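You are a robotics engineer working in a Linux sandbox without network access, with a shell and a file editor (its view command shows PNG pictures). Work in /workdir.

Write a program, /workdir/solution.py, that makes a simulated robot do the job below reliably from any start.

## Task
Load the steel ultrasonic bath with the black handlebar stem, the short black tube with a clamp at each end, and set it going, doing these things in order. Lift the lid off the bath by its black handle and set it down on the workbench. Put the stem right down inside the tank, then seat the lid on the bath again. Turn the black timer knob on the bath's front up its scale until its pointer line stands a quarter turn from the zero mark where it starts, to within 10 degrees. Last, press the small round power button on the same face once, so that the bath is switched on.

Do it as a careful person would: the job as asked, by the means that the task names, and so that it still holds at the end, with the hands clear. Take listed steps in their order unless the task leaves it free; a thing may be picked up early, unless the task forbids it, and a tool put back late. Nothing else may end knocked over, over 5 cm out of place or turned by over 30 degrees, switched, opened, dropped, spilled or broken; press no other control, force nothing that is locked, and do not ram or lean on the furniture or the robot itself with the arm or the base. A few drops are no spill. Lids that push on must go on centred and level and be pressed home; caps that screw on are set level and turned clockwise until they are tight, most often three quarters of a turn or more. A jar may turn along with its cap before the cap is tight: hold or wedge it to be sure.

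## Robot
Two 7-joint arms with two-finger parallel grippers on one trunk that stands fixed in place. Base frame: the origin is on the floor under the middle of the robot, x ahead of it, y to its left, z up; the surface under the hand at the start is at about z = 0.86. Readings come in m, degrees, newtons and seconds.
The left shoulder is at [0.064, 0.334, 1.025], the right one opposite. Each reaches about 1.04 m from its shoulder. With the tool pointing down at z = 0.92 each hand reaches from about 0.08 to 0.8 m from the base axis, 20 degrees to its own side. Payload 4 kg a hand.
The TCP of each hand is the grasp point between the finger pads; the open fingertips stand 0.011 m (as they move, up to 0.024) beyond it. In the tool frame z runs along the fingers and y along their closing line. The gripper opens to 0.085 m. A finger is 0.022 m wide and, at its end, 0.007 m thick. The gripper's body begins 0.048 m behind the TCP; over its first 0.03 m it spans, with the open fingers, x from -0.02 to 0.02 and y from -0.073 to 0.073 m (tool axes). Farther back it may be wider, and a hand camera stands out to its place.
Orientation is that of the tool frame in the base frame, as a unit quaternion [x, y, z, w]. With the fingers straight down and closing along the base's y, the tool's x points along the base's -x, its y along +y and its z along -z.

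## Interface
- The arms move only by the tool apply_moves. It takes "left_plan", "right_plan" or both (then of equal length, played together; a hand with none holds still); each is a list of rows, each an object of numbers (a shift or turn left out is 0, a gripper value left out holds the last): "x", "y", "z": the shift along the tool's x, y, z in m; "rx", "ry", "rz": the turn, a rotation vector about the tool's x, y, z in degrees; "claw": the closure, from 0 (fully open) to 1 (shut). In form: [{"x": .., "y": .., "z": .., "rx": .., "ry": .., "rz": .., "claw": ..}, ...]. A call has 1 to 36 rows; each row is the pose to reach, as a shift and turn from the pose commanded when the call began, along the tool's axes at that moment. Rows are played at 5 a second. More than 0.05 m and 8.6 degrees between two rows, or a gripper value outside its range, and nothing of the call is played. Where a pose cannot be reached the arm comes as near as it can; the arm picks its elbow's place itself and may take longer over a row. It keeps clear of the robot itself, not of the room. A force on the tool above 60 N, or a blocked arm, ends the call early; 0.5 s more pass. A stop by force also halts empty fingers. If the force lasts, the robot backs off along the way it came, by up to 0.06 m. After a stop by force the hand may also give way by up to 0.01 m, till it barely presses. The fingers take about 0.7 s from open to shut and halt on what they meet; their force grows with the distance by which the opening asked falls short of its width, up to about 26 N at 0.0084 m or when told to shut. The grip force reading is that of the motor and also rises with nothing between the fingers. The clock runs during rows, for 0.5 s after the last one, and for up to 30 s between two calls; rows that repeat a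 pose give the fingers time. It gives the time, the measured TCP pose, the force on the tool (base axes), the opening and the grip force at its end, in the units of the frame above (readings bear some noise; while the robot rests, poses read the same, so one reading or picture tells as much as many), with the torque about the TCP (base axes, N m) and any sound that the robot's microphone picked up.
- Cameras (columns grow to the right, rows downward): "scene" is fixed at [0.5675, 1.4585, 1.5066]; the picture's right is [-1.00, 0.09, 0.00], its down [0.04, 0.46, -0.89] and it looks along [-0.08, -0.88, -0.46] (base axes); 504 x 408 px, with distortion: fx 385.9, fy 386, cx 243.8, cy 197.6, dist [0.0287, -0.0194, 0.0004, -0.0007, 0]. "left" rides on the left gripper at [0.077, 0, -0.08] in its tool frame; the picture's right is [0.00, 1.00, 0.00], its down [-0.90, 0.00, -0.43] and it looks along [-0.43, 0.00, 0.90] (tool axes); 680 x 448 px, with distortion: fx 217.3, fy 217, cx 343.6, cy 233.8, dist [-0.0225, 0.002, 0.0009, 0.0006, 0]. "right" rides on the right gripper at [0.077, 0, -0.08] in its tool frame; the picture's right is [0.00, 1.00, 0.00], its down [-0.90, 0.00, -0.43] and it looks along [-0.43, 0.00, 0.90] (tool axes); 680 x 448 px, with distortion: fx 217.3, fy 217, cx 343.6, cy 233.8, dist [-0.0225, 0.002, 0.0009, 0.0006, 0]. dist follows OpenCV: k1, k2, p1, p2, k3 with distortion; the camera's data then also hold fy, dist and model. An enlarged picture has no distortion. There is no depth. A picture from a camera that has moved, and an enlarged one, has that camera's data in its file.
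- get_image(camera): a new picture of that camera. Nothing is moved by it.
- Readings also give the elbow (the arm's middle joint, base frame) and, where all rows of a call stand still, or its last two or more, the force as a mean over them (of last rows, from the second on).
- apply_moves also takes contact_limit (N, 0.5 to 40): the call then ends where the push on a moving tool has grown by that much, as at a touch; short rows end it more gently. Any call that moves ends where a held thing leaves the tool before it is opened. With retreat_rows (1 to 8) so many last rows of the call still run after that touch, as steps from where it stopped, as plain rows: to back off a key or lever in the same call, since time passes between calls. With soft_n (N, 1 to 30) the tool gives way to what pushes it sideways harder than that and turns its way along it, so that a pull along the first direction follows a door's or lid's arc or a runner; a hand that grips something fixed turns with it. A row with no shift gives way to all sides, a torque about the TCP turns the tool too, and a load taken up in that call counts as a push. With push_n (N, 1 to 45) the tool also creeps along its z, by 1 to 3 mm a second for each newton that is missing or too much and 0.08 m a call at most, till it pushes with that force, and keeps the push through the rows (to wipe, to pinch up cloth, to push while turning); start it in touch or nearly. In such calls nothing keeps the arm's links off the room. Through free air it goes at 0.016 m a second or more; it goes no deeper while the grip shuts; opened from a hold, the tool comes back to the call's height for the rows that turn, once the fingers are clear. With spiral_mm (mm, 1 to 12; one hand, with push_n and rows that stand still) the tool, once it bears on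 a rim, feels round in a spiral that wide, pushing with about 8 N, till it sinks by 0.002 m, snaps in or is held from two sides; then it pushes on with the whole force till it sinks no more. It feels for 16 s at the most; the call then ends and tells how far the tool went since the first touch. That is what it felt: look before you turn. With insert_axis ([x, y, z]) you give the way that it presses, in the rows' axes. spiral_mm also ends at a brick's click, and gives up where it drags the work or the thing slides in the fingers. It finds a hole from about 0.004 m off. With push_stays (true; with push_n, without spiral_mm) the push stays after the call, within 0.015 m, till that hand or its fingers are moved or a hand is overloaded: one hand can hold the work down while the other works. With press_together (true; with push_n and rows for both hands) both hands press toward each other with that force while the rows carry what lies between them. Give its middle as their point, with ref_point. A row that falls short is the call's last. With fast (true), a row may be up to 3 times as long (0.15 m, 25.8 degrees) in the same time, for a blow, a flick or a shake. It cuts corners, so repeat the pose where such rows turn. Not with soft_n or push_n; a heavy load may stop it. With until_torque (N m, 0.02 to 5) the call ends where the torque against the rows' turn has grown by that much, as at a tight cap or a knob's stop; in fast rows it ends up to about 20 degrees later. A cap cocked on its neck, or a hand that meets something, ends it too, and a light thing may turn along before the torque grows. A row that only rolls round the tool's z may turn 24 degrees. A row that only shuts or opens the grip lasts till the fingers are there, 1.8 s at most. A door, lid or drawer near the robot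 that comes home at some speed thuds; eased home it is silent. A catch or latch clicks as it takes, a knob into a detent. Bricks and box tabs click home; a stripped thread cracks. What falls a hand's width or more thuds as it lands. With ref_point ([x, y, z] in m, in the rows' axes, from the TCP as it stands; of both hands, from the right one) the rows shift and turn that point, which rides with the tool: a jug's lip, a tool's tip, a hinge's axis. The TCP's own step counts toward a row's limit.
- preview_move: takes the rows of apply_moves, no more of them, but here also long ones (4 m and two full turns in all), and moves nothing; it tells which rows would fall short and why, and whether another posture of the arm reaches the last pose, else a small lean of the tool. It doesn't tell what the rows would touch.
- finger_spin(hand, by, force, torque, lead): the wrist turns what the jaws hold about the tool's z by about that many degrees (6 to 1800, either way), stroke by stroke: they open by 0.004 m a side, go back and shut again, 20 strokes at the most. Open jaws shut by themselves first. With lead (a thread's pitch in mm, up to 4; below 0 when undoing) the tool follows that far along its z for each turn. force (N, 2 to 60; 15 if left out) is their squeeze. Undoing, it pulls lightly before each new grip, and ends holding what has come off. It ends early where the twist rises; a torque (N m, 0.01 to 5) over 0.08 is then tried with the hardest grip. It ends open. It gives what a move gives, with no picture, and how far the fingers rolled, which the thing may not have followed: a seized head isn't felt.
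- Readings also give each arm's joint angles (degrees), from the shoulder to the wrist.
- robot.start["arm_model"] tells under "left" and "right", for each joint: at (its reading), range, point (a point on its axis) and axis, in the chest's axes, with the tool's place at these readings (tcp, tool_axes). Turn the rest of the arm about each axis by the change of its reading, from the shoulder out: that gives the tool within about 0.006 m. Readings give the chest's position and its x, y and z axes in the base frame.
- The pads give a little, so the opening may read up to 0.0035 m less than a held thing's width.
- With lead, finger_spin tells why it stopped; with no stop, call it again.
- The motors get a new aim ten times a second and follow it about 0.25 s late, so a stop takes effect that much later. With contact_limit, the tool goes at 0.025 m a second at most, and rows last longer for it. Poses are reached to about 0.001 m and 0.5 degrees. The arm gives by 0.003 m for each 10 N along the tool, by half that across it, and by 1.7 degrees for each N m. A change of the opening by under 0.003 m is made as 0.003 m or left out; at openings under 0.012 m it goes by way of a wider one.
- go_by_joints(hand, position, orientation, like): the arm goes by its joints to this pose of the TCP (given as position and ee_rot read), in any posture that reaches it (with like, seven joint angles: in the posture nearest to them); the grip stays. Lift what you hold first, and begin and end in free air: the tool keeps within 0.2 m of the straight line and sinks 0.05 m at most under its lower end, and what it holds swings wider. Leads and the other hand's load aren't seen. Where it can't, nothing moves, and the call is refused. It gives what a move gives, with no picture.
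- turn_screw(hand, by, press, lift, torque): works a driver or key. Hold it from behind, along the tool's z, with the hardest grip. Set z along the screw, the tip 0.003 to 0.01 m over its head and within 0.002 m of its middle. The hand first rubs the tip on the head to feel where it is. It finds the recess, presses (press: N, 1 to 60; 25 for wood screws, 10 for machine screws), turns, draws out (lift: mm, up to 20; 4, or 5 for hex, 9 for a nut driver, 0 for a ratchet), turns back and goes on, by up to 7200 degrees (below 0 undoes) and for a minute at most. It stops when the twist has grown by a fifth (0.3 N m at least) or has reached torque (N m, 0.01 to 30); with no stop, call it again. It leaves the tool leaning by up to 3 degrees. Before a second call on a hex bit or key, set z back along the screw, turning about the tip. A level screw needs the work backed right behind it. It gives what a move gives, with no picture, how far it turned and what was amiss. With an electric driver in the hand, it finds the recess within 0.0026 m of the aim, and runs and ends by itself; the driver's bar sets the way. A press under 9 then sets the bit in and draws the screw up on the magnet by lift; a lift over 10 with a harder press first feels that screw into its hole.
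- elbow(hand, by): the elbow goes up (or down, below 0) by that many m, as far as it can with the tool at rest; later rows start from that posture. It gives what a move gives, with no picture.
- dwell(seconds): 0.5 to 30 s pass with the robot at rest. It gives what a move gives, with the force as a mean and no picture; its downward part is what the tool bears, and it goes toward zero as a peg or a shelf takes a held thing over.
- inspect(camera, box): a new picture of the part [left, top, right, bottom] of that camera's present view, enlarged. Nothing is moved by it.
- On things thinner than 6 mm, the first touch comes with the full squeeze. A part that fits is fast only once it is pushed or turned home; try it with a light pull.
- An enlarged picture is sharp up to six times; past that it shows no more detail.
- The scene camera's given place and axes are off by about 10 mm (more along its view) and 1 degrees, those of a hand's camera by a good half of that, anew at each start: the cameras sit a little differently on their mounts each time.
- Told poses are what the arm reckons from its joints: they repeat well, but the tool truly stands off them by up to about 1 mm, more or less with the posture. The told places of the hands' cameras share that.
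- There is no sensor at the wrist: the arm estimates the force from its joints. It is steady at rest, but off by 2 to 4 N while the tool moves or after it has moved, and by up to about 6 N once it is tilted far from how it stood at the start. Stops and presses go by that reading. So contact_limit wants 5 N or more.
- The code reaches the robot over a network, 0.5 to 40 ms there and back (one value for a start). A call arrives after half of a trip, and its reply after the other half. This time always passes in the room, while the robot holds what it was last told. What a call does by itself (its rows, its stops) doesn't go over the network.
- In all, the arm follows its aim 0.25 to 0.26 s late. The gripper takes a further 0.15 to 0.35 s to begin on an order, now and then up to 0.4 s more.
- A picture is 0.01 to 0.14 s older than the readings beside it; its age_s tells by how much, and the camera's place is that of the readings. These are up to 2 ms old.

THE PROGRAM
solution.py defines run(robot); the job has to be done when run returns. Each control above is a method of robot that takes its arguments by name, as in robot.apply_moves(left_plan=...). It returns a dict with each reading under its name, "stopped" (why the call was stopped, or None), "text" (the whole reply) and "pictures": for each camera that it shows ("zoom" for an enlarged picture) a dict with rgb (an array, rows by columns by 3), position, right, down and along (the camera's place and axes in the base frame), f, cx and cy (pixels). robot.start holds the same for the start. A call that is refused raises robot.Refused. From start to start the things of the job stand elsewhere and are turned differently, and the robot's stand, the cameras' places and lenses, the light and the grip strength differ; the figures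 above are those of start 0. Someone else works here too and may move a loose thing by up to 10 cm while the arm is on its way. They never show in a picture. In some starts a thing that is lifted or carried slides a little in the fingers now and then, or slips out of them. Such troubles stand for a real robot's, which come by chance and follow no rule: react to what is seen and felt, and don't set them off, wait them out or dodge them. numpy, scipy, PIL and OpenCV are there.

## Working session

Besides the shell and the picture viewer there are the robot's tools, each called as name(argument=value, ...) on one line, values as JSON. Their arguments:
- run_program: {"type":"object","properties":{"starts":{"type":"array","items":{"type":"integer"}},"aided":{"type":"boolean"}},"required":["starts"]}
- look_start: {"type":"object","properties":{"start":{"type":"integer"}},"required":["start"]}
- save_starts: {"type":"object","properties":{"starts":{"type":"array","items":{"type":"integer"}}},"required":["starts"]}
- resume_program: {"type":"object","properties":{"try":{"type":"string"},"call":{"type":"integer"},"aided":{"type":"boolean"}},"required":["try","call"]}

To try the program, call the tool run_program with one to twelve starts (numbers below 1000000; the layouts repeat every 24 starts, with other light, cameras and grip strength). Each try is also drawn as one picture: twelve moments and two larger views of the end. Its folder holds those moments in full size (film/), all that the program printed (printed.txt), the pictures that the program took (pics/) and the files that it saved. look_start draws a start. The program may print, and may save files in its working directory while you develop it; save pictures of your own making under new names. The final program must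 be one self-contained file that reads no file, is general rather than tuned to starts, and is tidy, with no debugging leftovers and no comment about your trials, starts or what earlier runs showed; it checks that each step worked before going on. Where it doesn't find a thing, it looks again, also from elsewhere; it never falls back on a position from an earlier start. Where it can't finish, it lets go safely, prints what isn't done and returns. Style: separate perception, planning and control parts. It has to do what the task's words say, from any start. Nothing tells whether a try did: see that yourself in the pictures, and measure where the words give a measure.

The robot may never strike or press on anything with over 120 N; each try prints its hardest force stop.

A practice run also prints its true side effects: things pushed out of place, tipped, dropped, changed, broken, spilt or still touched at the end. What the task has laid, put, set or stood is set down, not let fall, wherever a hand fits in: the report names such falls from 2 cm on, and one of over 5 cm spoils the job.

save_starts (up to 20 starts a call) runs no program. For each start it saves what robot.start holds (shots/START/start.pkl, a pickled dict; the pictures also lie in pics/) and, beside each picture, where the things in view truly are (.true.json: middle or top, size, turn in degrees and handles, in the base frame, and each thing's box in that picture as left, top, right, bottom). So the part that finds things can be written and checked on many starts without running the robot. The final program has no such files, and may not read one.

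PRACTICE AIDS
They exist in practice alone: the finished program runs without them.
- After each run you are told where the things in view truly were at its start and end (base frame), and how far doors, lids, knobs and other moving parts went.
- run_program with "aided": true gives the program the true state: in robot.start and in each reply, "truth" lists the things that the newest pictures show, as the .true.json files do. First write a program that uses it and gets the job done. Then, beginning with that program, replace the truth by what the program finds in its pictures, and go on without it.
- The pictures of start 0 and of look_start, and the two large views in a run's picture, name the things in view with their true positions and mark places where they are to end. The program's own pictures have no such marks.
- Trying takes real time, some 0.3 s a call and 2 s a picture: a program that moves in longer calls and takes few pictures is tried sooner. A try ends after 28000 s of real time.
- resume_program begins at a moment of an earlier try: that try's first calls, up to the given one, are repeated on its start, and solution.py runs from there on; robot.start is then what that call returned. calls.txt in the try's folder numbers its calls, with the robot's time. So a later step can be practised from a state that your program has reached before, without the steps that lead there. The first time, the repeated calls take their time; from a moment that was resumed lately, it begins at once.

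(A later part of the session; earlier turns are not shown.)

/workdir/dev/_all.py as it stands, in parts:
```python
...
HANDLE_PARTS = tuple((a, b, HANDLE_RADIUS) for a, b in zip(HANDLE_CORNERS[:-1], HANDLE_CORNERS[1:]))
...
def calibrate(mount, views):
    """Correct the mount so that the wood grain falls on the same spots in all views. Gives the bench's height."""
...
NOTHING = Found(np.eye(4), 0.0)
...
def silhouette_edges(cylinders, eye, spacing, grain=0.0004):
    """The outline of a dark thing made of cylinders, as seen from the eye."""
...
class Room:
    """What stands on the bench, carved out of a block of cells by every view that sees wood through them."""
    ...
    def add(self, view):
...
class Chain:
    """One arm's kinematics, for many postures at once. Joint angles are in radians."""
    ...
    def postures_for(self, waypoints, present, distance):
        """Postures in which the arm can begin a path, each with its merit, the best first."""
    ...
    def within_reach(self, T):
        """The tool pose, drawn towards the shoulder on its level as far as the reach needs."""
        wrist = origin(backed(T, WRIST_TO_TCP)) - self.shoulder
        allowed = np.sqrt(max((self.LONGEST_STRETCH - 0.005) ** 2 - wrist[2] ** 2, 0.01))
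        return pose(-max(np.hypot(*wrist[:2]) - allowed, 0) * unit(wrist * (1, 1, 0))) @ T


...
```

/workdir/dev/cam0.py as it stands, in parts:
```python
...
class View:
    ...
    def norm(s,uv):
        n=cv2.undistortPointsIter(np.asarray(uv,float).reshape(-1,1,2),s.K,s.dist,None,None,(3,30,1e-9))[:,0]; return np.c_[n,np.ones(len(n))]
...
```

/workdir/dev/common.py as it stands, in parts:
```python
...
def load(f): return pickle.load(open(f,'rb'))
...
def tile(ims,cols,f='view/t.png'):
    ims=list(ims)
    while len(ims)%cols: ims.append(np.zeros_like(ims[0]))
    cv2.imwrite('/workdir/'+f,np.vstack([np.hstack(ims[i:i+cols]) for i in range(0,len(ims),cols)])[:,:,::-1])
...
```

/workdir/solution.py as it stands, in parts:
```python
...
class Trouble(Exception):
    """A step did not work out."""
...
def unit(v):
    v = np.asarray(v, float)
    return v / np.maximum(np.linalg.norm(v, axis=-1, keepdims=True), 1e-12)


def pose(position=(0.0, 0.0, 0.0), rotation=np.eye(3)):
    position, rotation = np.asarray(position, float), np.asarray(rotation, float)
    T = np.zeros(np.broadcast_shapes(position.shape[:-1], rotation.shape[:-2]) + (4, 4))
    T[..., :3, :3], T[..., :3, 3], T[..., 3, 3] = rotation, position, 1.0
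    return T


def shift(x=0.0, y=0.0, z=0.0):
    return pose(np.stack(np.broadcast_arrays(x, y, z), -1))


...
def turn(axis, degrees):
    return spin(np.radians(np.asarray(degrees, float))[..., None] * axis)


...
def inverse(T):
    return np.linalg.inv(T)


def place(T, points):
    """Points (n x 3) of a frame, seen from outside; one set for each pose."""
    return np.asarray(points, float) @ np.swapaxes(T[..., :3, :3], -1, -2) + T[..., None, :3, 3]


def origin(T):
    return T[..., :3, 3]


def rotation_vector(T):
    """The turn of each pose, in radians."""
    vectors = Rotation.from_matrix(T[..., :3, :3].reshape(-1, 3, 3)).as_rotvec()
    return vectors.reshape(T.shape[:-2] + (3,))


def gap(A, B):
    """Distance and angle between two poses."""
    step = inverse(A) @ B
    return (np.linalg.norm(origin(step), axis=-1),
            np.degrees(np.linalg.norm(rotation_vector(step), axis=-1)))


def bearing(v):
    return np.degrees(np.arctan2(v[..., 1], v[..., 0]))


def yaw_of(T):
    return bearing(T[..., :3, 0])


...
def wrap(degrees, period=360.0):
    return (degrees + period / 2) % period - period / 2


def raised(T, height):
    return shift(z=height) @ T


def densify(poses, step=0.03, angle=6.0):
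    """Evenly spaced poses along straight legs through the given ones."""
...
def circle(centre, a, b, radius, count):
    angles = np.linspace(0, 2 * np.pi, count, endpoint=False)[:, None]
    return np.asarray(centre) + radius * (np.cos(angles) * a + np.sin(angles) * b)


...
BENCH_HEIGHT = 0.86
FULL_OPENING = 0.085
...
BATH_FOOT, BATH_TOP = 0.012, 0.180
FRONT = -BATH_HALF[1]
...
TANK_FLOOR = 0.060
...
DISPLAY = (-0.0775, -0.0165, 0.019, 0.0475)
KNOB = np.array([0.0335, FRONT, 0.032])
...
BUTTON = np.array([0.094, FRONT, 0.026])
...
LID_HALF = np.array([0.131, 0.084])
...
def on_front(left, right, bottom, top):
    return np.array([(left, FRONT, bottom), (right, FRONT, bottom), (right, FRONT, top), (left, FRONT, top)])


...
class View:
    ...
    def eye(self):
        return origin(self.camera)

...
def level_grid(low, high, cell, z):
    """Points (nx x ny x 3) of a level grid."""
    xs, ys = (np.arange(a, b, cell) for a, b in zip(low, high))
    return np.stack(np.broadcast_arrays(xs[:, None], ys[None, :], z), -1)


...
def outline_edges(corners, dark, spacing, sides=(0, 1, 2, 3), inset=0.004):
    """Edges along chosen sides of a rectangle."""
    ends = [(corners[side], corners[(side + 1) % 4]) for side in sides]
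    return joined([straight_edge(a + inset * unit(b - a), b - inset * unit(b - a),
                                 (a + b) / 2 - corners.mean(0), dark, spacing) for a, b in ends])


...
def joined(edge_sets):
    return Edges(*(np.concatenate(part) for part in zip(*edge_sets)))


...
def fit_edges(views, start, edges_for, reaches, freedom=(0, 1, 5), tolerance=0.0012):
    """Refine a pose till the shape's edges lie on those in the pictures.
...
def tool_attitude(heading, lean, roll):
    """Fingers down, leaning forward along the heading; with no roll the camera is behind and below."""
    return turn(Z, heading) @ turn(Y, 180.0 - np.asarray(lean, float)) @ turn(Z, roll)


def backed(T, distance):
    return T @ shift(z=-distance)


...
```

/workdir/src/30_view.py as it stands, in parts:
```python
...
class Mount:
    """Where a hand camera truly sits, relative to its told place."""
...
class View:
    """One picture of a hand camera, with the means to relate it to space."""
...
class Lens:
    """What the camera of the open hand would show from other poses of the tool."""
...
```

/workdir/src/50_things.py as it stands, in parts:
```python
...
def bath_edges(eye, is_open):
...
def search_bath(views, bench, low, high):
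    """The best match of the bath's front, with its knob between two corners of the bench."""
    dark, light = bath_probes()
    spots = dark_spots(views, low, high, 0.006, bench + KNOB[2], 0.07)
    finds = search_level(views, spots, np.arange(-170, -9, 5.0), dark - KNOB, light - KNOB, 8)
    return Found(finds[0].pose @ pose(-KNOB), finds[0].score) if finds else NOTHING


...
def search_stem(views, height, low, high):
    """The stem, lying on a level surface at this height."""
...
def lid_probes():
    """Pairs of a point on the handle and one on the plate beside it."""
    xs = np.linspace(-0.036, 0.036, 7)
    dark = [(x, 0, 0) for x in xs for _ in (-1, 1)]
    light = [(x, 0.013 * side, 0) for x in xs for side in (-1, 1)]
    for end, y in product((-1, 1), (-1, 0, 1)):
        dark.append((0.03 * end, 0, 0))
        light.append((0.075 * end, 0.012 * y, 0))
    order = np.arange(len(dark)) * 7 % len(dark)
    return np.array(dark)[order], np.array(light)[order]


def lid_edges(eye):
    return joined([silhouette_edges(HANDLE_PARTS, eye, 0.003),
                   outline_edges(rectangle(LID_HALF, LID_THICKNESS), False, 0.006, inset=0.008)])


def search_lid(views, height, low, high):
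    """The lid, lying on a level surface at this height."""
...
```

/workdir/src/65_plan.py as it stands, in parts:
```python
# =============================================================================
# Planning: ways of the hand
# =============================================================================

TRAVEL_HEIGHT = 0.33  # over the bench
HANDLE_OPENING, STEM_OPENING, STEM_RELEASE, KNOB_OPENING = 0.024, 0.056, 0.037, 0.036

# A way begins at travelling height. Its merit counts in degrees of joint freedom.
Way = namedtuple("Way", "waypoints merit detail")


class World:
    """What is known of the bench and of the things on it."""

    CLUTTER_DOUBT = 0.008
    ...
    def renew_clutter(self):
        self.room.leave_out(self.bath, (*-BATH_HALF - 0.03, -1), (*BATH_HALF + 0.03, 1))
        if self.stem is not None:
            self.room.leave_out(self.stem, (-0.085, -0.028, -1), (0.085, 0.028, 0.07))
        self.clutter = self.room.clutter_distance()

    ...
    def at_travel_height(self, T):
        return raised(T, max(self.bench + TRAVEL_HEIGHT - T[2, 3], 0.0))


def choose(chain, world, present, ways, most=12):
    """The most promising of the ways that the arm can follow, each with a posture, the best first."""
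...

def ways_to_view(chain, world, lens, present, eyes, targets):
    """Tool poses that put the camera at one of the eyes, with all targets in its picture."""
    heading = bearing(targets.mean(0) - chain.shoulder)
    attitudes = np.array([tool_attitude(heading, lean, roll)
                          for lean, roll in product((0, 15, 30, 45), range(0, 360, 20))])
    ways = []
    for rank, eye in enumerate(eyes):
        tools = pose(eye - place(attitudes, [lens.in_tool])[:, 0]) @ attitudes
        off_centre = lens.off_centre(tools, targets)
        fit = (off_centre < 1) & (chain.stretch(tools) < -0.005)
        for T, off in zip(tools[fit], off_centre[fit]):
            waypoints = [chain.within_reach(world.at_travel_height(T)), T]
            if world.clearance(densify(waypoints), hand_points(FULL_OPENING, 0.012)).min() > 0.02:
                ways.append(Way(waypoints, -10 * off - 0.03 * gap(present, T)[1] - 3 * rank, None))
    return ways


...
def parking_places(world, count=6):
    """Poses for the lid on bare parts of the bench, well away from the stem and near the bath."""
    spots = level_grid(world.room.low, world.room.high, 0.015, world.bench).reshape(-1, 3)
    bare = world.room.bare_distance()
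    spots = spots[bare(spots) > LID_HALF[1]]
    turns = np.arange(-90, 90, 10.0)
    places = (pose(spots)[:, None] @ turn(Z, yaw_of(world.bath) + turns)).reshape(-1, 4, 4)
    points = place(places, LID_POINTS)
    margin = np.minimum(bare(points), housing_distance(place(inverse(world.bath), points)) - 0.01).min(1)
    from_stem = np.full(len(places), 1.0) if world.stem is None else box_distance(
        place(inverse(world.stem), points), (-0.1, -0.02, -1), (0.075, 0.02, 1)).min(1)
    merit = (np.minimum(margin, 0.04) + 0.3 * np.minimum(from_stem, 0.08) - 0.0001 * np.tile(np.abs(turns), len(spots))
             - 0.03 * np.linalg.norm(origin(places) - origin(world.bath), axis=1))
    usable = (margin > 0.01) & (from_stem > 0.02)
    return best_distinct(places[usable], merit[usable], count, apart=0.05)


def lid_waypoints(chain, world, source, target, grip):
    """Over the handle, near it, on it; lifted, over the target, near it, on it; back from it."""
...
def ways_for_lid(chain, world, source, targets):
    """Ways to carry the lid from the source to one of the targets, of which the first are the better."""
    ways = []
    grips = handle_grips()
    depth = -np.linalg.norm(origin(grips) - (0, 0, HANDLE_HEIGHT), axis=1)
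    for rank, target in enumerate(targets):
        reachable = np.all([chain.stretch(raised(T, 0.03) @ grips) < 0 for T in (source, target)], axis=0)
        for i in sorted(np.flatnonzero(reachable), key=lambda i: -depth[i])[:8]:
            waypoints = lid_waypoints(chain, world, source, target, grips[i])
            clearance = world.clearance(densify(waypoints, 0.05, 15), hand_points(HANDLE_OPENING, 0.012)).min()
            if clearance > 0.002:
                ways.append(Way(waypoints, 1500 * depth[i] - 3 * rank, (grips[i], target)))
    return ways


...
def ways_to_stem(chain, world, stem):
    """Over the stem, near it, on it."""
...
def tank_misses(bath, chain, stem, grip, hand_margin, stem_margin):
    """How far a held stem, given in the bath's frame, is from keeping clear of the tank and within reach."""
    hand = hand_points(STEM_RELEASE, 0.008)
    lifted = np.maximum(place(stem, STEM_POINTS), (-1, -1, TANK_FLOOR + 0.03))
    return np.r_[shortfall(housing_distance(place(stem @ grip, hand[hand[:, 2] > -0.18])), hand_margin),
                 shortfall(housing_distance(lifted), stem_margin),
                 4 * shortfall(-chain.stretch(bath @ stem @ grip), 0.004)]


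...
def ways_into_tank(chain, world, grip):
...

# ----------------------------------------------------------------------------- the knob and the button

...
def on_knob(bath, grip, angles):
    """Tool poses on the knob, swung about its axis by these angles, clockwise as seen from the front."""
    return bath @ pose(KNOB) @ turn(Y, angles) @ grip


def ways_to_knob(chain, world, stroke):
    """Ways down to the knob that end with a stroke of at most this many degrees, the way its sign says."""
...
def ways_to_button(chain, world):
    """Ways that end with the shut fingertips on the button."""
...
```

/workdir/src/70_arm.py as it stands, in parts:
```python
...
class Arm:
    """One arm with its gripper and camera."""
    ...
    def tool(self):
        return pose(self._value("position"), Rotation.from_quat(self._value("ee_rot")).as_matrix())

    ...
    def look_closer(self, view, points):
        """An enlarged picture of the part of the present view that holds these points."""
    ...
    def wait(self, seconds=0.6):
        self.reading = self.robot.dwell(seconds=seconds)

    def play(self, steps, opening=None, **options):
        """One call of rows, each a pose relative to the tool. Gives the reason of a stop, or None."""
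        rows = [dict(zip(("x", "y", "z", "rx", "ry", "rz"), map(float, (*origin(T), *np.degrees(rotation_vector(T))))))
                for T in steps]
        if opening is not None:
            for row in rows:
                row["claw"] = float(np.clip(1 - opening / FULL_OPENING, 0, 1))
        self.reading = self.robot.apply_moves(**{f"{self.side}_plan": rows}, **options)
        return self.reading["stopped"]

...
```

```bash
cd /workdir && python3 - <<'E'
s=open('src/70_arm.py').read()
a=s.index('    def play(')
s=s[:a]+'''    def _plan(self, steps, opening=None):
        """Rows for poses that are given relative to the tool."""
        rows = [dict(zip(("x", "y", "z", "rx", "ry", "rz"), map(float, (*origin(T), *np.degrees(rotation_vector(T))))))
                for T in steps]
        if opening is not None:
            for row in rows:
                row["claw"] = float(np.clip(1 - opening / FULL_OPENING, 0, 1))
        return {f"{self.side}_plan": rows}

    def play(self, steps, opening=None, **options):
        """One call of rows. Gives the reason of a stop, or None."""
        self.reading = self.robot.apply_moves(**self._plan(steps, opening), **options)
        return self.reading["stopped"]

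    def set_opening(self, opening):
        if abs(opening - self.opening) > 0.002:
            self.play([np.eye(4)], opening)

    def pinch(self, least, most):
        """Shut the fingers on something whose width lies in this range."""
        self.set_opening(0.0)
        if not least < self.opening < most:
            raise Trouble(f"the fingers shut to {1000 * self.opening:.0f} mm")

    def move(self, *waypoints, step=0.03, angle=6.0, **options):
        """Straight legs through the waypoints. Gives the reason of a stop, or None."""
        path = densify([self.tool, *waypoints], step, angle)[1:]
        while len(path):
            steps = inverse(self.tool) @ path[:self.MOST_ROWS]
            too_far = np.flatnonzero(gap(np.eye(4), steps)[1] > 120)
            count = too_far[0] if len(too_far) else len(steps)
            stop = self.play(steps[:count], **options)
            distance, degrees = gap(self.tool, path[count - 1])
            if stop or distance > 0.012 or degrees > 2.5:
                return stop or "the arm fell short"
            path = path[count:]
        return None

    def go(self, *waypoints, **options):
        """A move that has to arrive."""
        stop = self.move(*waypoints, **options)
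        if stop:
            raise Trouble(stop)

    def go_exactly(self, *waypoints, **options):
        self.go(*waypoints, **options)
        for _ in range(2):
            distance, degrees = gap(self.tool, waypoints[-1])
            if distance > 0.0008 or degrees > 0.5:
                self.go(waypoints[-1])

    def travel(self, goal, posture):
        """Go to a pose by the joints, in about this posture. Tells whether the robot could."""
        try:
            self.reading = self.robot.go_by_joints(
                hand=self.side, position=origin(goal).tolist(),
                orientation=Rotation.from_matrix(goal[:3, :3]).as_quat().tolist(),
                like=np.degrees(posture).tolist())
        except self.robot.Refused:
            return False
        if self.reading["stopped"]:
            raise Trouble(self.reading["stopped"])
        return True

    def can_follow(self, waypoints):
        """Whether the robot says that it reaches all these poses from here."""
        reply = self.robot.preview_move(**self._plan(inverse(self.tool) @ np.array(waypoints)))
        print("PREVIEW", {k: v for k, v in reply.items() if k != "pictures"})
        return True


'''
open('src/70_arm.py','w').write(s)

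s=open('src/65_plan.py').read()
s=s.replace("level_grid(world.room.low, world.room.high, 0.015, world.bench)","level_grid(world.room.low, world.room.high, 0.018, world.bench)")
s=s.replace("""    spots = spots[bare(spots) > LID_HALF[1]]
    turns = np.arange(-90, 90, 10.0)""","""    spots = spots[bare(spots) > LID_HALF[1] + 0.008]
    turns = np.arange(-90, 90, 15.0)""")
s=s.replace('''def ways_to_view(''','''def survey_stations(chain, bench, bath):
    """Poses that show the bench before and beside the bath from all round, with the camera turned anew each time."""
    knob = place(bath, [KNOB])[0]
    stations = ((-0.30, -0.16, 0.36, 10, 40), (-0.33, 0.02, 0.33, 0, 90), (-0.28, 0.24, 0.33, 10, 60),
                (-0.25, 0.40, 0.33, 10, 90), (-0.10, 0.34, 0.32, 14, 130), (-0.14, 0.10, 0.33, 15, 175),
                (-0.12, -0.04, 0.33, 15, 215), (-0.13, -0.20, 0.33, 15, 270))
    poses = []
    for ahead, aside, height, lean, roll in stations:
        position = np.array([np.clip(knob[0] + ahead, 0.3, 0.58), knob[1] + aside, bench + height])
        poses.append(chain.within_reach(pose(position) @ tool_attitude(bearing(position - chain.shoulder), lean, roll)))
    return poses


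def ways_to_view(''')
open('src/65_plan.py','w').write(s)

s=open('src/50_things.py').read()
s=s.replace('''def lid_edges(eye):
    return joined([silhouette_edges(HANDLE_PARTS, eye, 0.003),
                   outline_edges(''','''def handle_edges(eye):
    return silhouette_edges(HANDLE_PARTS, eye, 0.002)


def lid_edges(eye):
    return joined([handle_edges(eye),
                   outline_edges(''').replace("np.linspace(-0.036, 0.036, 7)","np.linspace(-0.03, 0.03, 7)")
s+='''# =============================================================================
# Perception: the timer knob and the display
# =============================================================================

def pointer_angle(view, bath):
    """How far the knob's white line stands clockwise from the zero mark at the top."""
    return 0.0


def display_glow(view, bath):
    return 0.0


'''
open('src/50_things.py','w').write(s)
E
cat > src/80_job.py <<'E'
# =============================================================================
# The job
# =============================================================================

class Job:
    """The steps of the job. Each one looks first, acts if it has to, and looks again."""

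    def __init__(self, robot):
        self.arms = [Arm(robot, side) for side in ("left", "right")]
        self.arm, self.world, self.lens = None, None, None
        self.way_out = []  # poses that lead the hand back out of a tight place
        self.way_back = None  # the way by which the thing in the hand was picked up

    # ------------------------------------------------------------------------- getting about

    def withdraw(self):
        """Back out the way the hand came, and up to travelling height."""
        way_out, self.way_out = self.way_out, []
        if way_out:
            nearest = np.argmin(gap(self.arm.tool, np.array(way_out))[0])
            self.arm.go(*way_out[nearest:], step=0.015, angle=4.0)
        high = self.arm.chain.within_reach(self.world.at_travel_height(self.arm.tool))
        if gap(self.arm.tool, high)[0] > 0.02:
            self.arm.go(high)

    def begin(self, ways, purpose):
        """Travel to the beginning of the best way that the arm can follow."""
        self.withdraw()
        for way, posture in choose(self.arm.chain, self.world, self.arm.joints, ways):
            if self.arm.travel(way.waypoints[0], posture) and self.arm.can_follow(way.waypoints[1:]):
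                return way
        raise Trouble(f"the arm has no way to {purpose}")

    def view_from(self, eyes, targets):
        self.withdraw()
        self.arm.set_opening(FULL_OPENING)
        way = self.begin(ways_to_view(self.arm.chain, self.world, self.lens, self.arm.tool, eyes, targets), "look")
        self.arm.go(*way.waypoints[1:])
        return self.arm.look()

    def view_over(self, spot, radius=0.08):
        """A picture of a spot from straight above, or as nearly so as the arm can."""
        homeward = unit((self.arm.chain.shoulder - spot) * (1, 1, 0))
        eyes = [(*(spot + aside * homeward)[:2], self.world.bench + height)
                for aside, height in ((0.02, 0.36), (0.08, 0.38), (-0.08, 0.4), (0.14, 0.38), (0.22, 0.42))]
        return self.view_from(np.array(eyes), circle(spot, X, Y, radius, 8))

    # ------------------------------------------------------------------------- the survey

    def survey(self):
        bath = self.first_sight_of_bath()
        self.arm, idle = sorted(self.arms, key=lambda arm: np.linalg.norm(arm.chain.shoulder - origin(bath)))
        side = np.sign(idle.chain.shoulder[1])
        self.go_high(idle, shift(0.3, side * 0.52, BENCH_HEIGHT + 0.36) @ tool_attitude(0, 0, -side * 60))
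        views = []
        for station in survey_stations(self.arm.chain, BENCH_HEIGHT, bath):
            if self.go_high(self.arm, station):
                views.append(self.arm.look())
        bench = calibrate(self.arm.mount, views)
        self.lens = Lens(views[-1], self.arm.tool)
        found = search_bath(views, bench, origin(bath)[:2] - 0.2, origin(bath)[:2] + 0.2)
        found = fit_edges(views, found.pose, lambda eye: bath_edges(eye, False), (0.008, 0.004, 0.002))
        if found.score < 0.45:
            raise Trouble("the bath is not where it seemed to be")
        room = Room(bench, (0.12, found.pose[1, 3] - 0.45), (1.0, found.pose[1, 3] + 0.7))
        for view in views:
            room.add(view)
        self.world = World(room, found.pose)
        stem = search_stem(views, bench, room.low, room.high)
        if stem.score > 0.55:
            self.world.stem = stem.pose
            self.world.renew_clutter()

    @staticmethod
    def go_high(arm, goal):
        """Travel to a pose high over the bench. Tells whether the arm got there."""
        postures = arm.chain.postures_for([goal], arm.joints, lambda points: points[..., 2] - BENCH_HEIGHT - 0.2)
        return any(arm.travel(goal, posture) for posture, _ in postures[:3])

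    def first_sight_of_bath(self):
        def best_in(views):
            return max((search_bath([view], BENCH_HEIGHT, (0.35, -0.9), (1.0, 0.9)) for view in views),
                       key=lambda found: found.score, default=NOTHING)

        found = best_in(arm.look() for arm in self.arms)
        for aside, arm in product((0.3, 0.55, 0.15), self.arms):
            if found.score > 0.84:
                break
            side = np.sign(arm.chain.shoulder[1])
            if self.go_high(arm, shift(0.35, side * aside, BENCH_HEIGHT + 0.36) @ tool_attitude(0, 40, side * 150)):
                found = best_in([arm.look()])
        if found.score <= 0.84:
            raise Trouble("the bath is nowhere to be seen")
        return found.pose

    # ------------------------------------------------------------------------- finding things

    def lookouts(self, last_seen):
        """Spots to look down on: where a thing was last seen, then all over the near bench."""
        y = self.world.bath[1, 3]
        spots = [(x, y + aside, self.world.bench) for x in (0.38, 0.62) for aside in (0.25, 0.0, 0.45, -0.2)]
        return np.array(([] if last_seen is None else [origin(last_seen)]) + spots)

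    def find(self, name, last_seen, search):
        for spot in self.lookouts(last_seen):
            try:
                view = self.view_over(spot)
            except Trouble:
                continue
            found = search(view, spot[:2] - 0.25, spot[:2] + 0.25)
            if found is not None:
                return found
        raise Trouble(f"the {name} is nowhere to be seen")

    def find_lid(self):
        def search(view, low, high):
            found = max((search_lid([view], self.world.bench + height, low, high) for height in (0, BATH_TOP)),
                        key=lambda found: found.score)
            print("lid", found.score)
            return fit_edges([view], found.pose, handle_edges, (0.004, 0.002)).pose if found.score > 0.45 else None

        self.world.lid = self.find("lid", self.world.lid, search)
        return self.world.lid

    def find_stem(self):
        def search(view, low, high):
            found = search_stem([view], self.world.bench, low, high)
            print("stem", found.score)
            return found.pose if found.score > 0.62 else None

        self.world.stem = self.find("stem", self.world.stem, search)
        return self.world.stem

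    def watch(self, name, expected, edges):
        """The pose of a thing close before the fingers, once it lies still."""
        for look in range(5):
            found = fit_edges([self.arm.look()], expected, edges, (0.008, 0.004, 0.002), tolerance=0.0015)
            print("watch", name, found.score, gap(found.pose, expected))
            if found.score < 0.55:
                break
            if look and gap(found.pose, expected)[0] < 0.001:
                return found.pose
            expected = found.pose
            self.arm.wait(0.8)
        self.arm.wait(1.5)
        raise Trouble(f"the {name} is no longer where it was")

    # ------------------------------------------------------------------------- holding things

    def close_in(self, goal):
        """The last stretch towards a grip; a touch just before its end does no harm."""
        stop = self.arm.move(goal, step=0.004, contact_limit=8)
        if stop and gap(self.arm.tool, goal)[0] > 0.004:
            raise Trouble(stop)
        if stop:
            self.arm.go(backed(self.arm.tool, 0.0015))

    def set_down(self, goal, opening):
        """Lower what is held till it bears, and let go."""
        for limit in (6, 12):
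            self.arm.move(raised(goal, -0.006), step=0.0015, contact_limit=limit)
            if self.arm.tool[2, 3] < goal[2, 3] + 0.004:
                break
        print("set down", self.arm.tool[2, 3] - goal[2, 3], self.arm.reading["stopped"])
        if self.arm.tool[2, 3] > goal[2, 3] + 0.012:
            raise Trouble("something is in the way")
        self.let_go(opening)

    def let_go(self, opening):
        self.arm.set_opening(opening)
        self.way_back = None

    def carry_lid(self, targets):
        arm, world = self.arm, self.world
        self.withdraw()
        arm.set_opening(HANDLE_OPENING)
        way = self.begin(ways_for_lid(arm.chain, world, world.lid, targets), "carry the lid")
        grip, target = way.detail
        arm.go(way.waypoints[1])
        world.lid = self.watch("lid", world.lid, handle_edges)
        gate, near, on, lifted, over, close, down, away = lid_waypoints(arm.chain, world, world.lid, target, grip)
        arm.go_exactly(backed(on, 0.018))
        self.way_out = [on, near]
        self.close_in(on)
        arm.pinch(0.004, 0.012)
        hold = inverse(on) @ arm.tool
        self.way_out, self.way_back = [], Way([gate, near, on], 0, HANDLE_OPENING)
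        arm.go(raised(arm.tool, 0.012), lifted, step=0.01)
        arm.go(over, close, step=0.02, angle=4.0)
        arm.go_exactly(close)
        world.lid = target
        self.set_down(down, HANDLE_OPENING)
        arm.go(backed(arm.tool, 0.05), step=0.015)

    # ------------------------------------------------------------------------- the steps

    def take_off_lid(self):
        self.carry_lid(parking_places(self.world))
        self.find_lid()

    def load_stem(self):
        arm, world = self.arm, self.world
        view = self.view_over(origin(raised(world.bath, BATH_TOP)), 0.1)
        found = fit_edges([view], world.bath, lambda eye: bath_edges(eye, True), (0.006, 0.003, 0.002))
        print("bath open", found.score, inverse(world.bath) @ found.pose[:, 3])
        self.find_stem()
        world.renew_clutter()
        way = self.begin(ways_to_stem(arm.chain, world, world.stem), "the stem")
        grip, opening = way.detail
        arm.set_opening(opening)
        arm.go(way.waypoints[1])
        world.stem = self.watch("stem", world.stem, stem_edges)
        on = world.stem @ grip
        near = pose(origin(way.waypoints[1]) - origin(way.waypoints[2])) @ on
        arm.go_exactly(pose((origin(near) - origin(on)) / 2) @ on)
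        self.way_out = [on, near]
        self.close_in(on)
        arm.pinch(0.026, 0.036)
        self.way_out, self.way_back = [], Way([way.waypoints[0], near, on], 0, opening)
        arm.go(raised(on, 0.07), step=0.012)
        held = fit_edges([arm.look()], arm.tool @ inverse(grip), stem_edges, (0.008, 0.004, 0.002), range(6))
        print("held", held.score, gap(held.pose, arm.tool @ inverse(grip)))
        way = self.begin(ways_into_tank(arm.chain, world, grip), "the tank")
        arm.go_exactly(way.waypoints[1])
        held = fit_edges([arm.look()], arm.tool @ inverse(grip), stem_edges, (0.008, 0.004, 0.002), range(6))
        print("held", held.score, gap(held.pose, arm.tool @ inverse(grip)))
        self.way_out = way.waypoints[:0:-1]
        stop = arm.move(*way.waypoints[2:-1], step=0.005, angle=2.0, contact_limit=8)
        print("tank", stop, arm.force)
        stop = arm.move(way.waypoints[-1], raised(way.waypoints[-1], -0.002), step=0.002, angle=1.0, contact_limit=8)
        print("tank", stop, arm.force, gap(arm.tool, way.waypoints[-1]), (way.waypoints[-1] @ inverse(grip))[2, 3] - world.bench - 0.081)
        self.let_go(STEM_RELEASE)
        arm.wait()
        view = self.view_over(origin(raised(world.bath, TANK_FLOOR)), 0.1)
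        found = search_stem([view], world.bench + TANK_FLOOR, origin(world.bath)[:2] - 0.1, origin(world.bath)[:2] + 0.1)
        print("in tank", found.score, inverse(world.bath) @ found.pose[:, 3])

    def seat_lid(self):
        self.find_lid()
        seat = raised(self.world.bath, BATH_TOP)
        self.carry_lid([seat @ turn(Z, 180 * round(wrap(yaw_of(self.world.lid) - yaw_of(seat)) / 180))])
        lid = self.find_lid()
        print("seat", inverse(seat) @ lid[:, 3], yaw_of(lid) - yaw_of(seat))

    def view_front(self):
        world = self.world
        eyes = place(world.bath, [(x, FRONT - out, height) for out, height in ((0.15, 0.15), (0.17, 0.22), (0.2, 0.31))
                                  for x in (0.03, 0.1, -0.05)])
        panel = on_front(DISPLAY[0] - 0.008, BUTTON[0] + 0.012, 0.005, 0.06)
        view = self.view_from(eyes, place(world.bath, panel))
        close = self.arm.look_closer(view, place(world.bath, panel))
        found = fit_edges([close], world.bath, lambda eye: bath_edges(eye, False), (0.005, 0.002, 0.001))
        print("front", found.score, inverse(world.bath) @ found.pose[:, 3], yaw_of(found.pose) - yaw_of(world.bath))
        return view, close

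    def set_timer(self):
        arm, world = self.arm, self.world
        self.view_front()
        remaining = 90.0
        self.withdraw()
        arm.set_opening(KNOB_OPENING)
        way = self.begin(ways_to_knob(arm.chain, world, 45), "the knob")
        grip, begin, end = way.detail
        arm.go_exactly(*way.waypoints[1:3], step=0.015)
        self.way_out = way.waypoints[3:0:-1]
        self.close_in(way.waypoints[3])
        while abs(remaining) > 0.5:
            stroke = np.clip(remaining, -abs(end - begin), abs(end - begin))
            arm.pinch(0.015, 0.028)
            print("knob", arm.opening, arm.force)
            arm.go(*on_knob(world.bath, grip, np.linspace(begin, begin + stroke, 8)[1:]), angle=3.0)
            print("turned", arm.force, arm.reading["text"][-200:])
            arm.set_opening(KNOB_OPENING)
            arm.go_exactly(*on_knob(world.bath, grip, np.linspace(begin + stroke, begin, 8)[1:]))
            remaining -= stroke
        self.view_front()

    def switch_on(self):
        arm, world = self.arm, self.world
        self.withdraw()
        arm.set_opening(0.0)
        way = self.begin(ways_to_button(arm.chain, world), "the button")
        inward = world.bath[:3, 1]
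        ready = pose(-0.007 * inward) @ way.waypoints[-1]
        arm.go_exactly(*way.waypoints[1:3], ready, step=0.015)
        self.way_out = way.waypoints[2:0:-1]
        depths = np.r_[np.arange(0.001, 0.0145, 0.001), 0.01, 0.005, 0.0]
        stop = arm.play(inverse(arm.tool) @ pose(depths[:, None] * inward) @ ready, contact_limit=10, retreat_rows=3)
        print("button", stop, arm.reading["text"])
        self.view_front()


def run(robot):
    job = Job(robot)
    for step in (job.survey, job.take_off_lid, job.load_stem, job.seat_lid, job.set_timer, job.switch_on):
        step()
        print("done", step.__name__, job.arm.reading["time_s"])
    job.withdraw()
E
cat > dev/tail_log.py <<'E'


# ---- development only
import pickle as _pk, time as _time
_LOG = []
_view_of = Arm.view_of
def _logged(self, picture):
    _LOG.append(dict(picture=picture, tool=self.tool, opening=min(self.opening, FULL_OPENING), side=self.side,
                     error=self.mount.error.copy(), time=self.reading["time_s"], joints=self.joints, step=_STEP[0]))
    return _view_of(self, picture)
Arm.view_of = _logged
_STEP = ["start"]
def _wrap(name):
    f = getattr(Job, name)
    def g(self, *a, **k):
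        _STEP[0] = name; _JOB[:] = [self]
        return f(self, *a, **k)
    g.__name__ = name
    setattr(Job, name, g)
_JOB = []
for _n in ("survey", "take_off_lid", "load_stem", "seat_lid", "set_timer", "switch_on"):
    _wrap(_n)
_run = run
def run(robot):
    np.set_printoptions(precision=4, suppress=True, linewidth=200)
    try:
        _run(robot)
    finally:
        w = _JOB[0].world if _JOB else None
        start = {k: v for k, v in robot.start.items() if k != "pictures"}
        _pk.dump(dict(log=_LOG, start=start, bath=w and w.bath, bench=w and w.bench, lid=w and w.lid, stem=w and w.stem), open("log.pkl", "wb"))
E
cat src/*.py dev/tail_log.py > solution.py && python3 -c "import solution"
```

```text
(no output)
```

run_program(starts=[0])

```text
start 0: the program crashed; ended at 188 s after 111 calls; force stops 0; side effects: bath lid is still touched; picture: runs/010_start0/film.png
truly, at the start (base frame, m): bath lid middle [0.752, -0.279, 1.056], turned -123.0 degrees; plywood workbench top [0.65, 0.4, 0.86], turned -90.0 degrees; handlebar stem middle [0.304, -0.13, 0.881], turned -25.0 degrees; ultrasonic bath middle [0.752, -0.279, 0.95], turned -123.0 degrees; ultrasonic bath timer knob middle [0.653, -0.254, 0.892], turned to 0.0 degrees (shut 0.0, open 270.0); ultrasonic bath power button middle [0.625, -0.308, 0.886], slid to -0.0 (shut 0.0, open 0.002); thickness gauge plunger middle [0.4, -0.27, 1.01], slid to -0.0 (shut 0.0, open 0.03); thickness gauge power button middle [0.38, -0.292, 0.955], slid to -0.0 (shut 0.0, open 0.003); nail brush middle [0.3, 0.3, 0.877], turned 0.0 degrees; feeler arm middle [0.551, -0.53, 1.025], turned to 105.0 degrees (shut -3.0, open 105.0)
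truly, at the end (base frame, m): bath lid middle [0.754, -0.279, 1.076], turned -121.0 degrees; plywood workbench top [0.65, 0.4, 0.86], turned -90.0 degrees; handlebar stem middle [0.779, -0.256, 0.992], turned 54.0 degrees; ultrasonic bath middle [0.752, -0.279, 0.95], turned -123.0 degrees; ultrasonic bath timer knob middle [0.653, -0.254, 0.892], turned to 0.0 degrees (shut 0.0, open 270.0); ultrasonic bath power button middle [0.625, -0.308, 0.886], slid to -0.0 (shut 0.0, open 0.002); shock pump handle middle [1.0, -0.13, 1.102], slid to 0.0 (shut 0.0, open 0.09); ultrasonic bath cord middle [0.977, -0.317, 0.898]; feeler arm middle [0.551, -0.53, 1.025], turned to 105.0 degrees (shut -3.0, open 105.0); ultrasonic bath plug middle [1.097, -0.34, 1.02], turned -90.0 degrees; thickness gauge plunger middle [0.4, -0.27, 1.01], slid to -0.0 (shut 0.0, open 0.03); glazed brake pad middle [0.4, 0.47, 0.862], turned -90.0 degrees; worn out brake pad middle [0.4, 0.4, 0.862], turned -90.0 degrees; thickness gauge power button middle [0.38, -0.292, 0.955], slid to -0.0 (shut 0.0, open 0.003); nail brush middle [0.3, 0.3, 0.877], turned 0.0 degrees; spray bottle middle [0.98, 0.022, 0.995], turned -90.0 degrees
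truly, parts that move: ultrasonic bath timer knob turns from 0 (shut) to 270 (open) degrees: 0 at the start, 0 to 0 on the way, 0 at the end; ultrasonic bath power button slides from 0 (shut) to 2 (open) mm: -0 at the start, -0 to -0 on the way, -0 at the end; thickness gauge plunger slides from 0 (shut) to 30 (open) mm: -0 at the start, -0 to -0 on the way, -0 at the end; thickness gauge power button slides from 0 (shut) to 3 (open) mm: -0 at the start, -0 to -0 on the way, -0 at the end; feeler arm turns from -3 (shut) to 105 (open) degrees: 105 at the start, 105 to 105 on the way, 105 at the end; run-out handwheel turns from 0 (shut) to 360 (open) degrees: 60 at the start, 60 to 60 on the way, 60 at the end; run-out zero button slides from 0 (shut) to 3 (open) mm: -0 at the start, -0 to -0 on the way, -0 at the end; spray bottle trigger turns from 0 (shut) to 20 (open) degrees: -0 at the start, -0 to -0 on the way, -0 at the end
(0.00029732083778900257), np.float64(0.2702410291223554))
held 0.9719626168224299 (np.float64(0.004699646851638624), np.float64(0.6432631503154866))
PREVIEW {'stopped': None, 'text': 'every row is in reach', 'every row is in reach': ''}
held 0.28431372549019607 (np.float64(0.007916135640167625), np.float64(13.782674884679748))
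tank stopped in row 31 (right hand): the force on the tool changed by as much as was asked; the commanded pose now lies on the row's line, as far along as the tool got [-1.   1.1 -0.1]
tank stopped in row 5 (right hand): the force on the tool changed by as much as was asked; the commanded pose now lies on the row's line, as far along as the tool got [ 0.2  1.7 -0.6] (np.float64(0.06096309633587888), np.float64(3.1749394555040267)) 0.03002447758003464
PREVIEW {'stopped': None, 'text': 'every row is in reach', 'every row is in reach': ''}
in tank 0.5985401459854015 [-0.0206 -0.0691  0.081   1.    ]
done load_stem 150.7
PREVIEW {'stopped': None, 'text': 'every row is in reach', 'every row is in reach': ''}
lid 0.7991071428571429
PREVIEW {'stopped': None, 'text': 'every row is in reach', 'every row is in reach': ''}
watch lid 0.9864864864864865 (np.float64(0.00112081041221773), np.float64(0.04635762231856682))
watch lid 0.9863013698630136 (np.float64(0.00018895004254955932), np.float64(0.028619541493288585))
set down 0.01744348163298337 stopped in row 10 (right hand): the force on the tool changed by as much as was asked; the commanded pose now lies on the row's line, as far along as the tool got
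Traceback (most recent call last):
  File "solution.py", line 1648, in run
    _run(robot)
    ~~~~^^^^^^^
  File "solution.py", line 1619, in run
    step()
    ~~~~^^
  File "solution.py", line 1638, in g
    return f(self, *a, **k)
  File "solution.py", line 1564, in seat_lid
    self.carry_lid([seat @ turn(Z, 180 * round(wrap(yaw_of(self.world.lid) - yaw_of(seat)) / 180))])
    ~~~~~~~~~~~~~~^^^^^^^^^^^^^^^^^^^^^^^^^^^^^^^^^^^^^^^^^^^^^^^^^^^^^^^^^^^^^^^^^^^^^^^^^^^^^^^^^^
  File "solution.py", line 1515, in carry_lid
    self.set_down(down, HANDLE_OPENING)
    ~~~~~~~~~~~~~^^^^^^^^^^^^^^^^^^^^^^
  File "solution.py", line 1489, in set_down
    raise Trouble("something is in the way")
<run_path>.Trouble: something is in the way
```

```bash
cd /workdir; wc -l src/*.py; grep -v PREVIEW runs/010_start0/printed.txt | head -20 | cut -c1-220; cat >> dev/common.py <<'E'
def runlog(r):
    d=load(glob.glob(f'/workdir/runs/{r}*/log.pkl')[0]); V=[]
    for e in d['log']:
        m=Mount(); m.error=d['log'][-1]['error'] if e['side']==d['log'][-1]['side'] else np.eye(4); v=View(e['picture'],m,e['tool'],e['opening']); v.e=e; v.tool=e['tool']; V.append(v)
    d['V']=V; d['side']=d['log'][-1]['side']; st=d['start']
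    d['chain']=Chain(st['arm_model'][d['side']],pose(st['chest position'],np.transpose(st['chest axes']))); return d
def label(v,i):
    im=cv2.resize(v.rgb,(680,448)).copy(); cv2.putText(im,f"{i} {v.e['step']} t={v.e['time']:.0f}",(5,18),0,0.6,(0,255,0),2); return im
E
cat > dev/pics.py <<'E'
from common import *
d=runlog(sys.argv[1]); idx=eval(sys.argv[2]); V=d['V']; idx=[i%len(V) for i in idx if i<len(V)]
w=int(sys.argv[4]) if len(sys.argv)>4 else 500
tile([cv2.resize(label(V[i],i),(w,w*448//680),interpolation=cv2.INTER_AREA) for i in idx],int(sys.argv[3]))
E
python3 dev/pics.py 010_start0 'range(10,26)' 4
```

```text
  138 src/10_base.py
  131 src/20_shapes.py
  108 src/30_view.py
   56 src/35_calib.py
  173 src/40_match.py
  111 src/50_things.py
   87 src/55_room.py
  101 src/60_kin.py
  294 src/65_plan.py
  124 src/70_arm.py
  298 src/80_job.py
 1621 total
done survey 36.7
watch lid 0.7391304347826086 (np.float64(0.0030832394472704904), np.float64(5.773876872979862))
watch lid 0.7285714285714285 (np.float64(0.000619658277972294), np.float64(0.407865551749995))
set down 0.004843481632983426 stopped in row 7 (right hand): the force on the tool changed by as much as was asked; the commanded pose now lies on the row's line, as far along as the tool got
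lid 0.7321428571428571
done take_off_lid 85.7
bath open 0.9555555555555556 [ 0.0019 -0.0007  0.      1.    ]
stem 0.7878787878787878
watch stem 0.8561151079136691 (np.float64(0.0007519108476082227), np.float64(0.24671554291473677))
watch stem 0.841726618705036 (np.float64(0.00029732083778900257), np.float64(0.2702410291223554))
held 0.9719626168224299 (np.float64(0.004699646851638624), np.float64(0.6432631503154866))
held 0.28431372549019607 (np.float64(0.007916135640167625), np.float64(13.782674884679748))
tank stopped in row 31 (right hand): the force on the tool changed by as much as was asked; the commanded pose now lies on the row's line, as far along as the tool got [-1.   1.1 -0.1]
tank stopped in row 5 (right hand): the force on the tool changed by as much as was asked; the commanded pose now lies on the row's line, as far along as the tool got [ 0.2  1.7 -0.6] (np.float64(0.06096309633587888), np
in tank 0.5985401459854015 [-0.0206 -0.0691  0.081   1.    ]
done load_stem 150.7
lid 0.7991071428571429
watch lid 0.9864864864864865 (np.float64(0.00112081041221773), np.float64(0.04635762231856682))
watch lid 0.9863013698630136 (np.float64(0.00018895004254955932), np.float64(0.028619541493288585))
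set down 0.01744348163298337 stopped in row 10 (right hand): the force on the tool changed by as much as was asked; the commanded pose now lies on the row's line, as far along as the tool got
```

View /workdir/view/t.png

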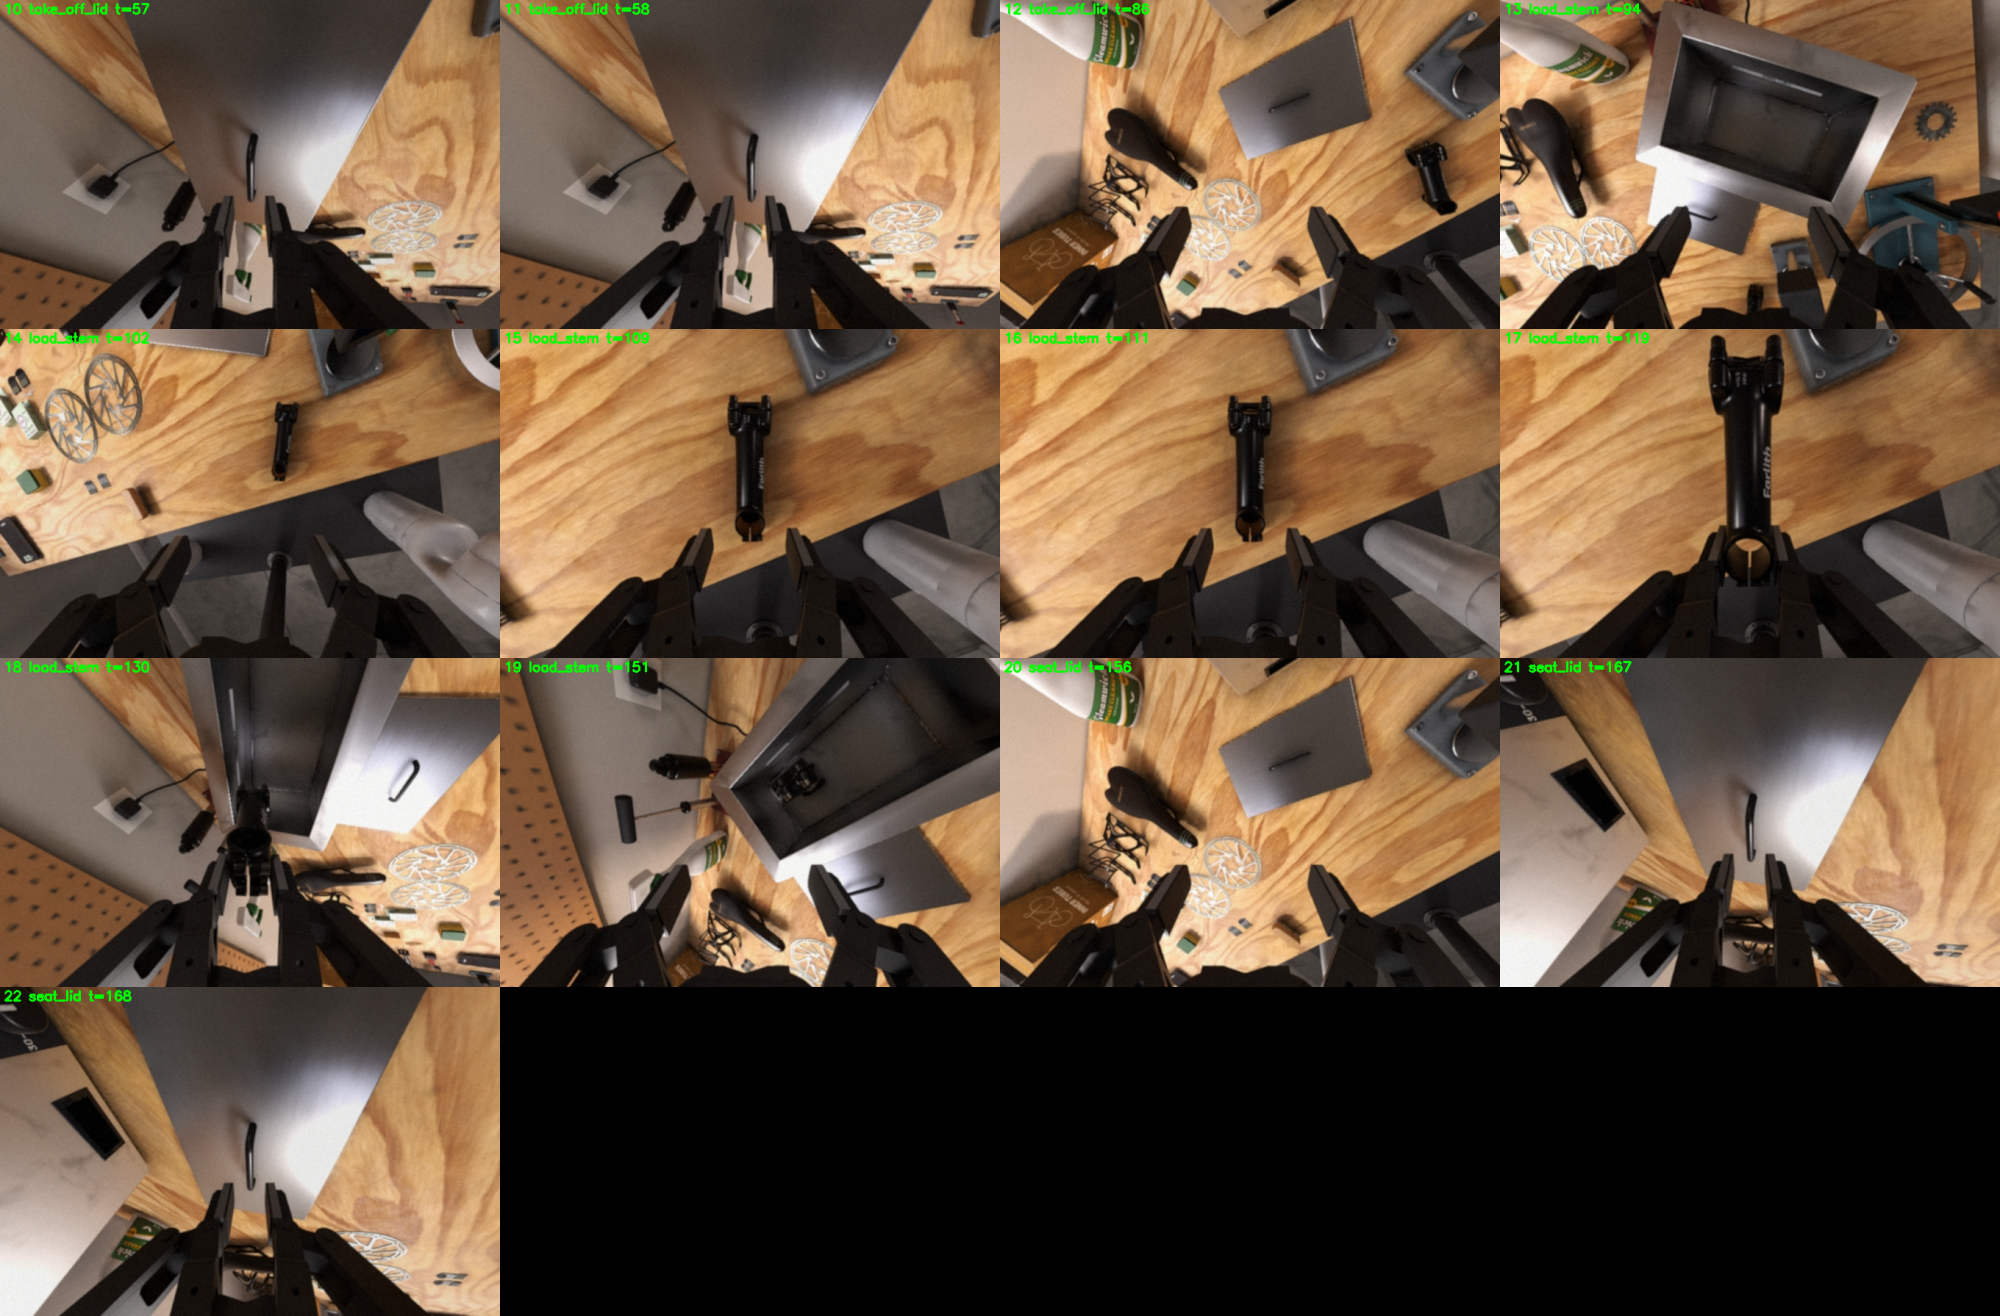

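```bash
cd /workdir && sed -n '58,90p' runs/010_start0/calls.txt | cut -c1-200; ls runs/010_start0/film
```

```text
58 109.4 s apply_moves
59 109.4 s get_image
60 110.8 s dwell
61 110.8 s get_image
62 111.9 s apply_moves
63 112.6 s apply_moves
64 113.3 s apply_moves
65 115.6 s apply_moves
66 117.2 s apply_moves
67 118.9 s apply_moves
68 118.9 s get_image
69 122.5 s apply_moves
70 127.0 s go_by_joints
71 127.0 s preview_move
72 127.9 s apply_moves
73 128.6 s apply_moves
74 130.1 s apply_moves
75 130.1 s get_image
76 136.9 s apply_moves
77 138.5 s apply_moves
78 139.6 s apply_moves
79 140.7 s dwell
80 144.2 s apply_moves
81 144.9 s apply_moves
82 146.5 s apply_moves
83 149.6 s go_by_joints
84 149.6 s preview_move
85 150.7 s apply_moves
86 150.7 s get_image
87 152.1 s apply_moves
88 154.8 s go_by_joints
89 154.8 s preview_move
90 155.8 s apply_moves
00_0s.png
01_20s.png
02_33s.png
03_58s.png
04_74s.png
05_86s.png
06_106s.png
07_119s.png
08_137s.png
09_152s.png
10_173s.png
11_188s.png
```

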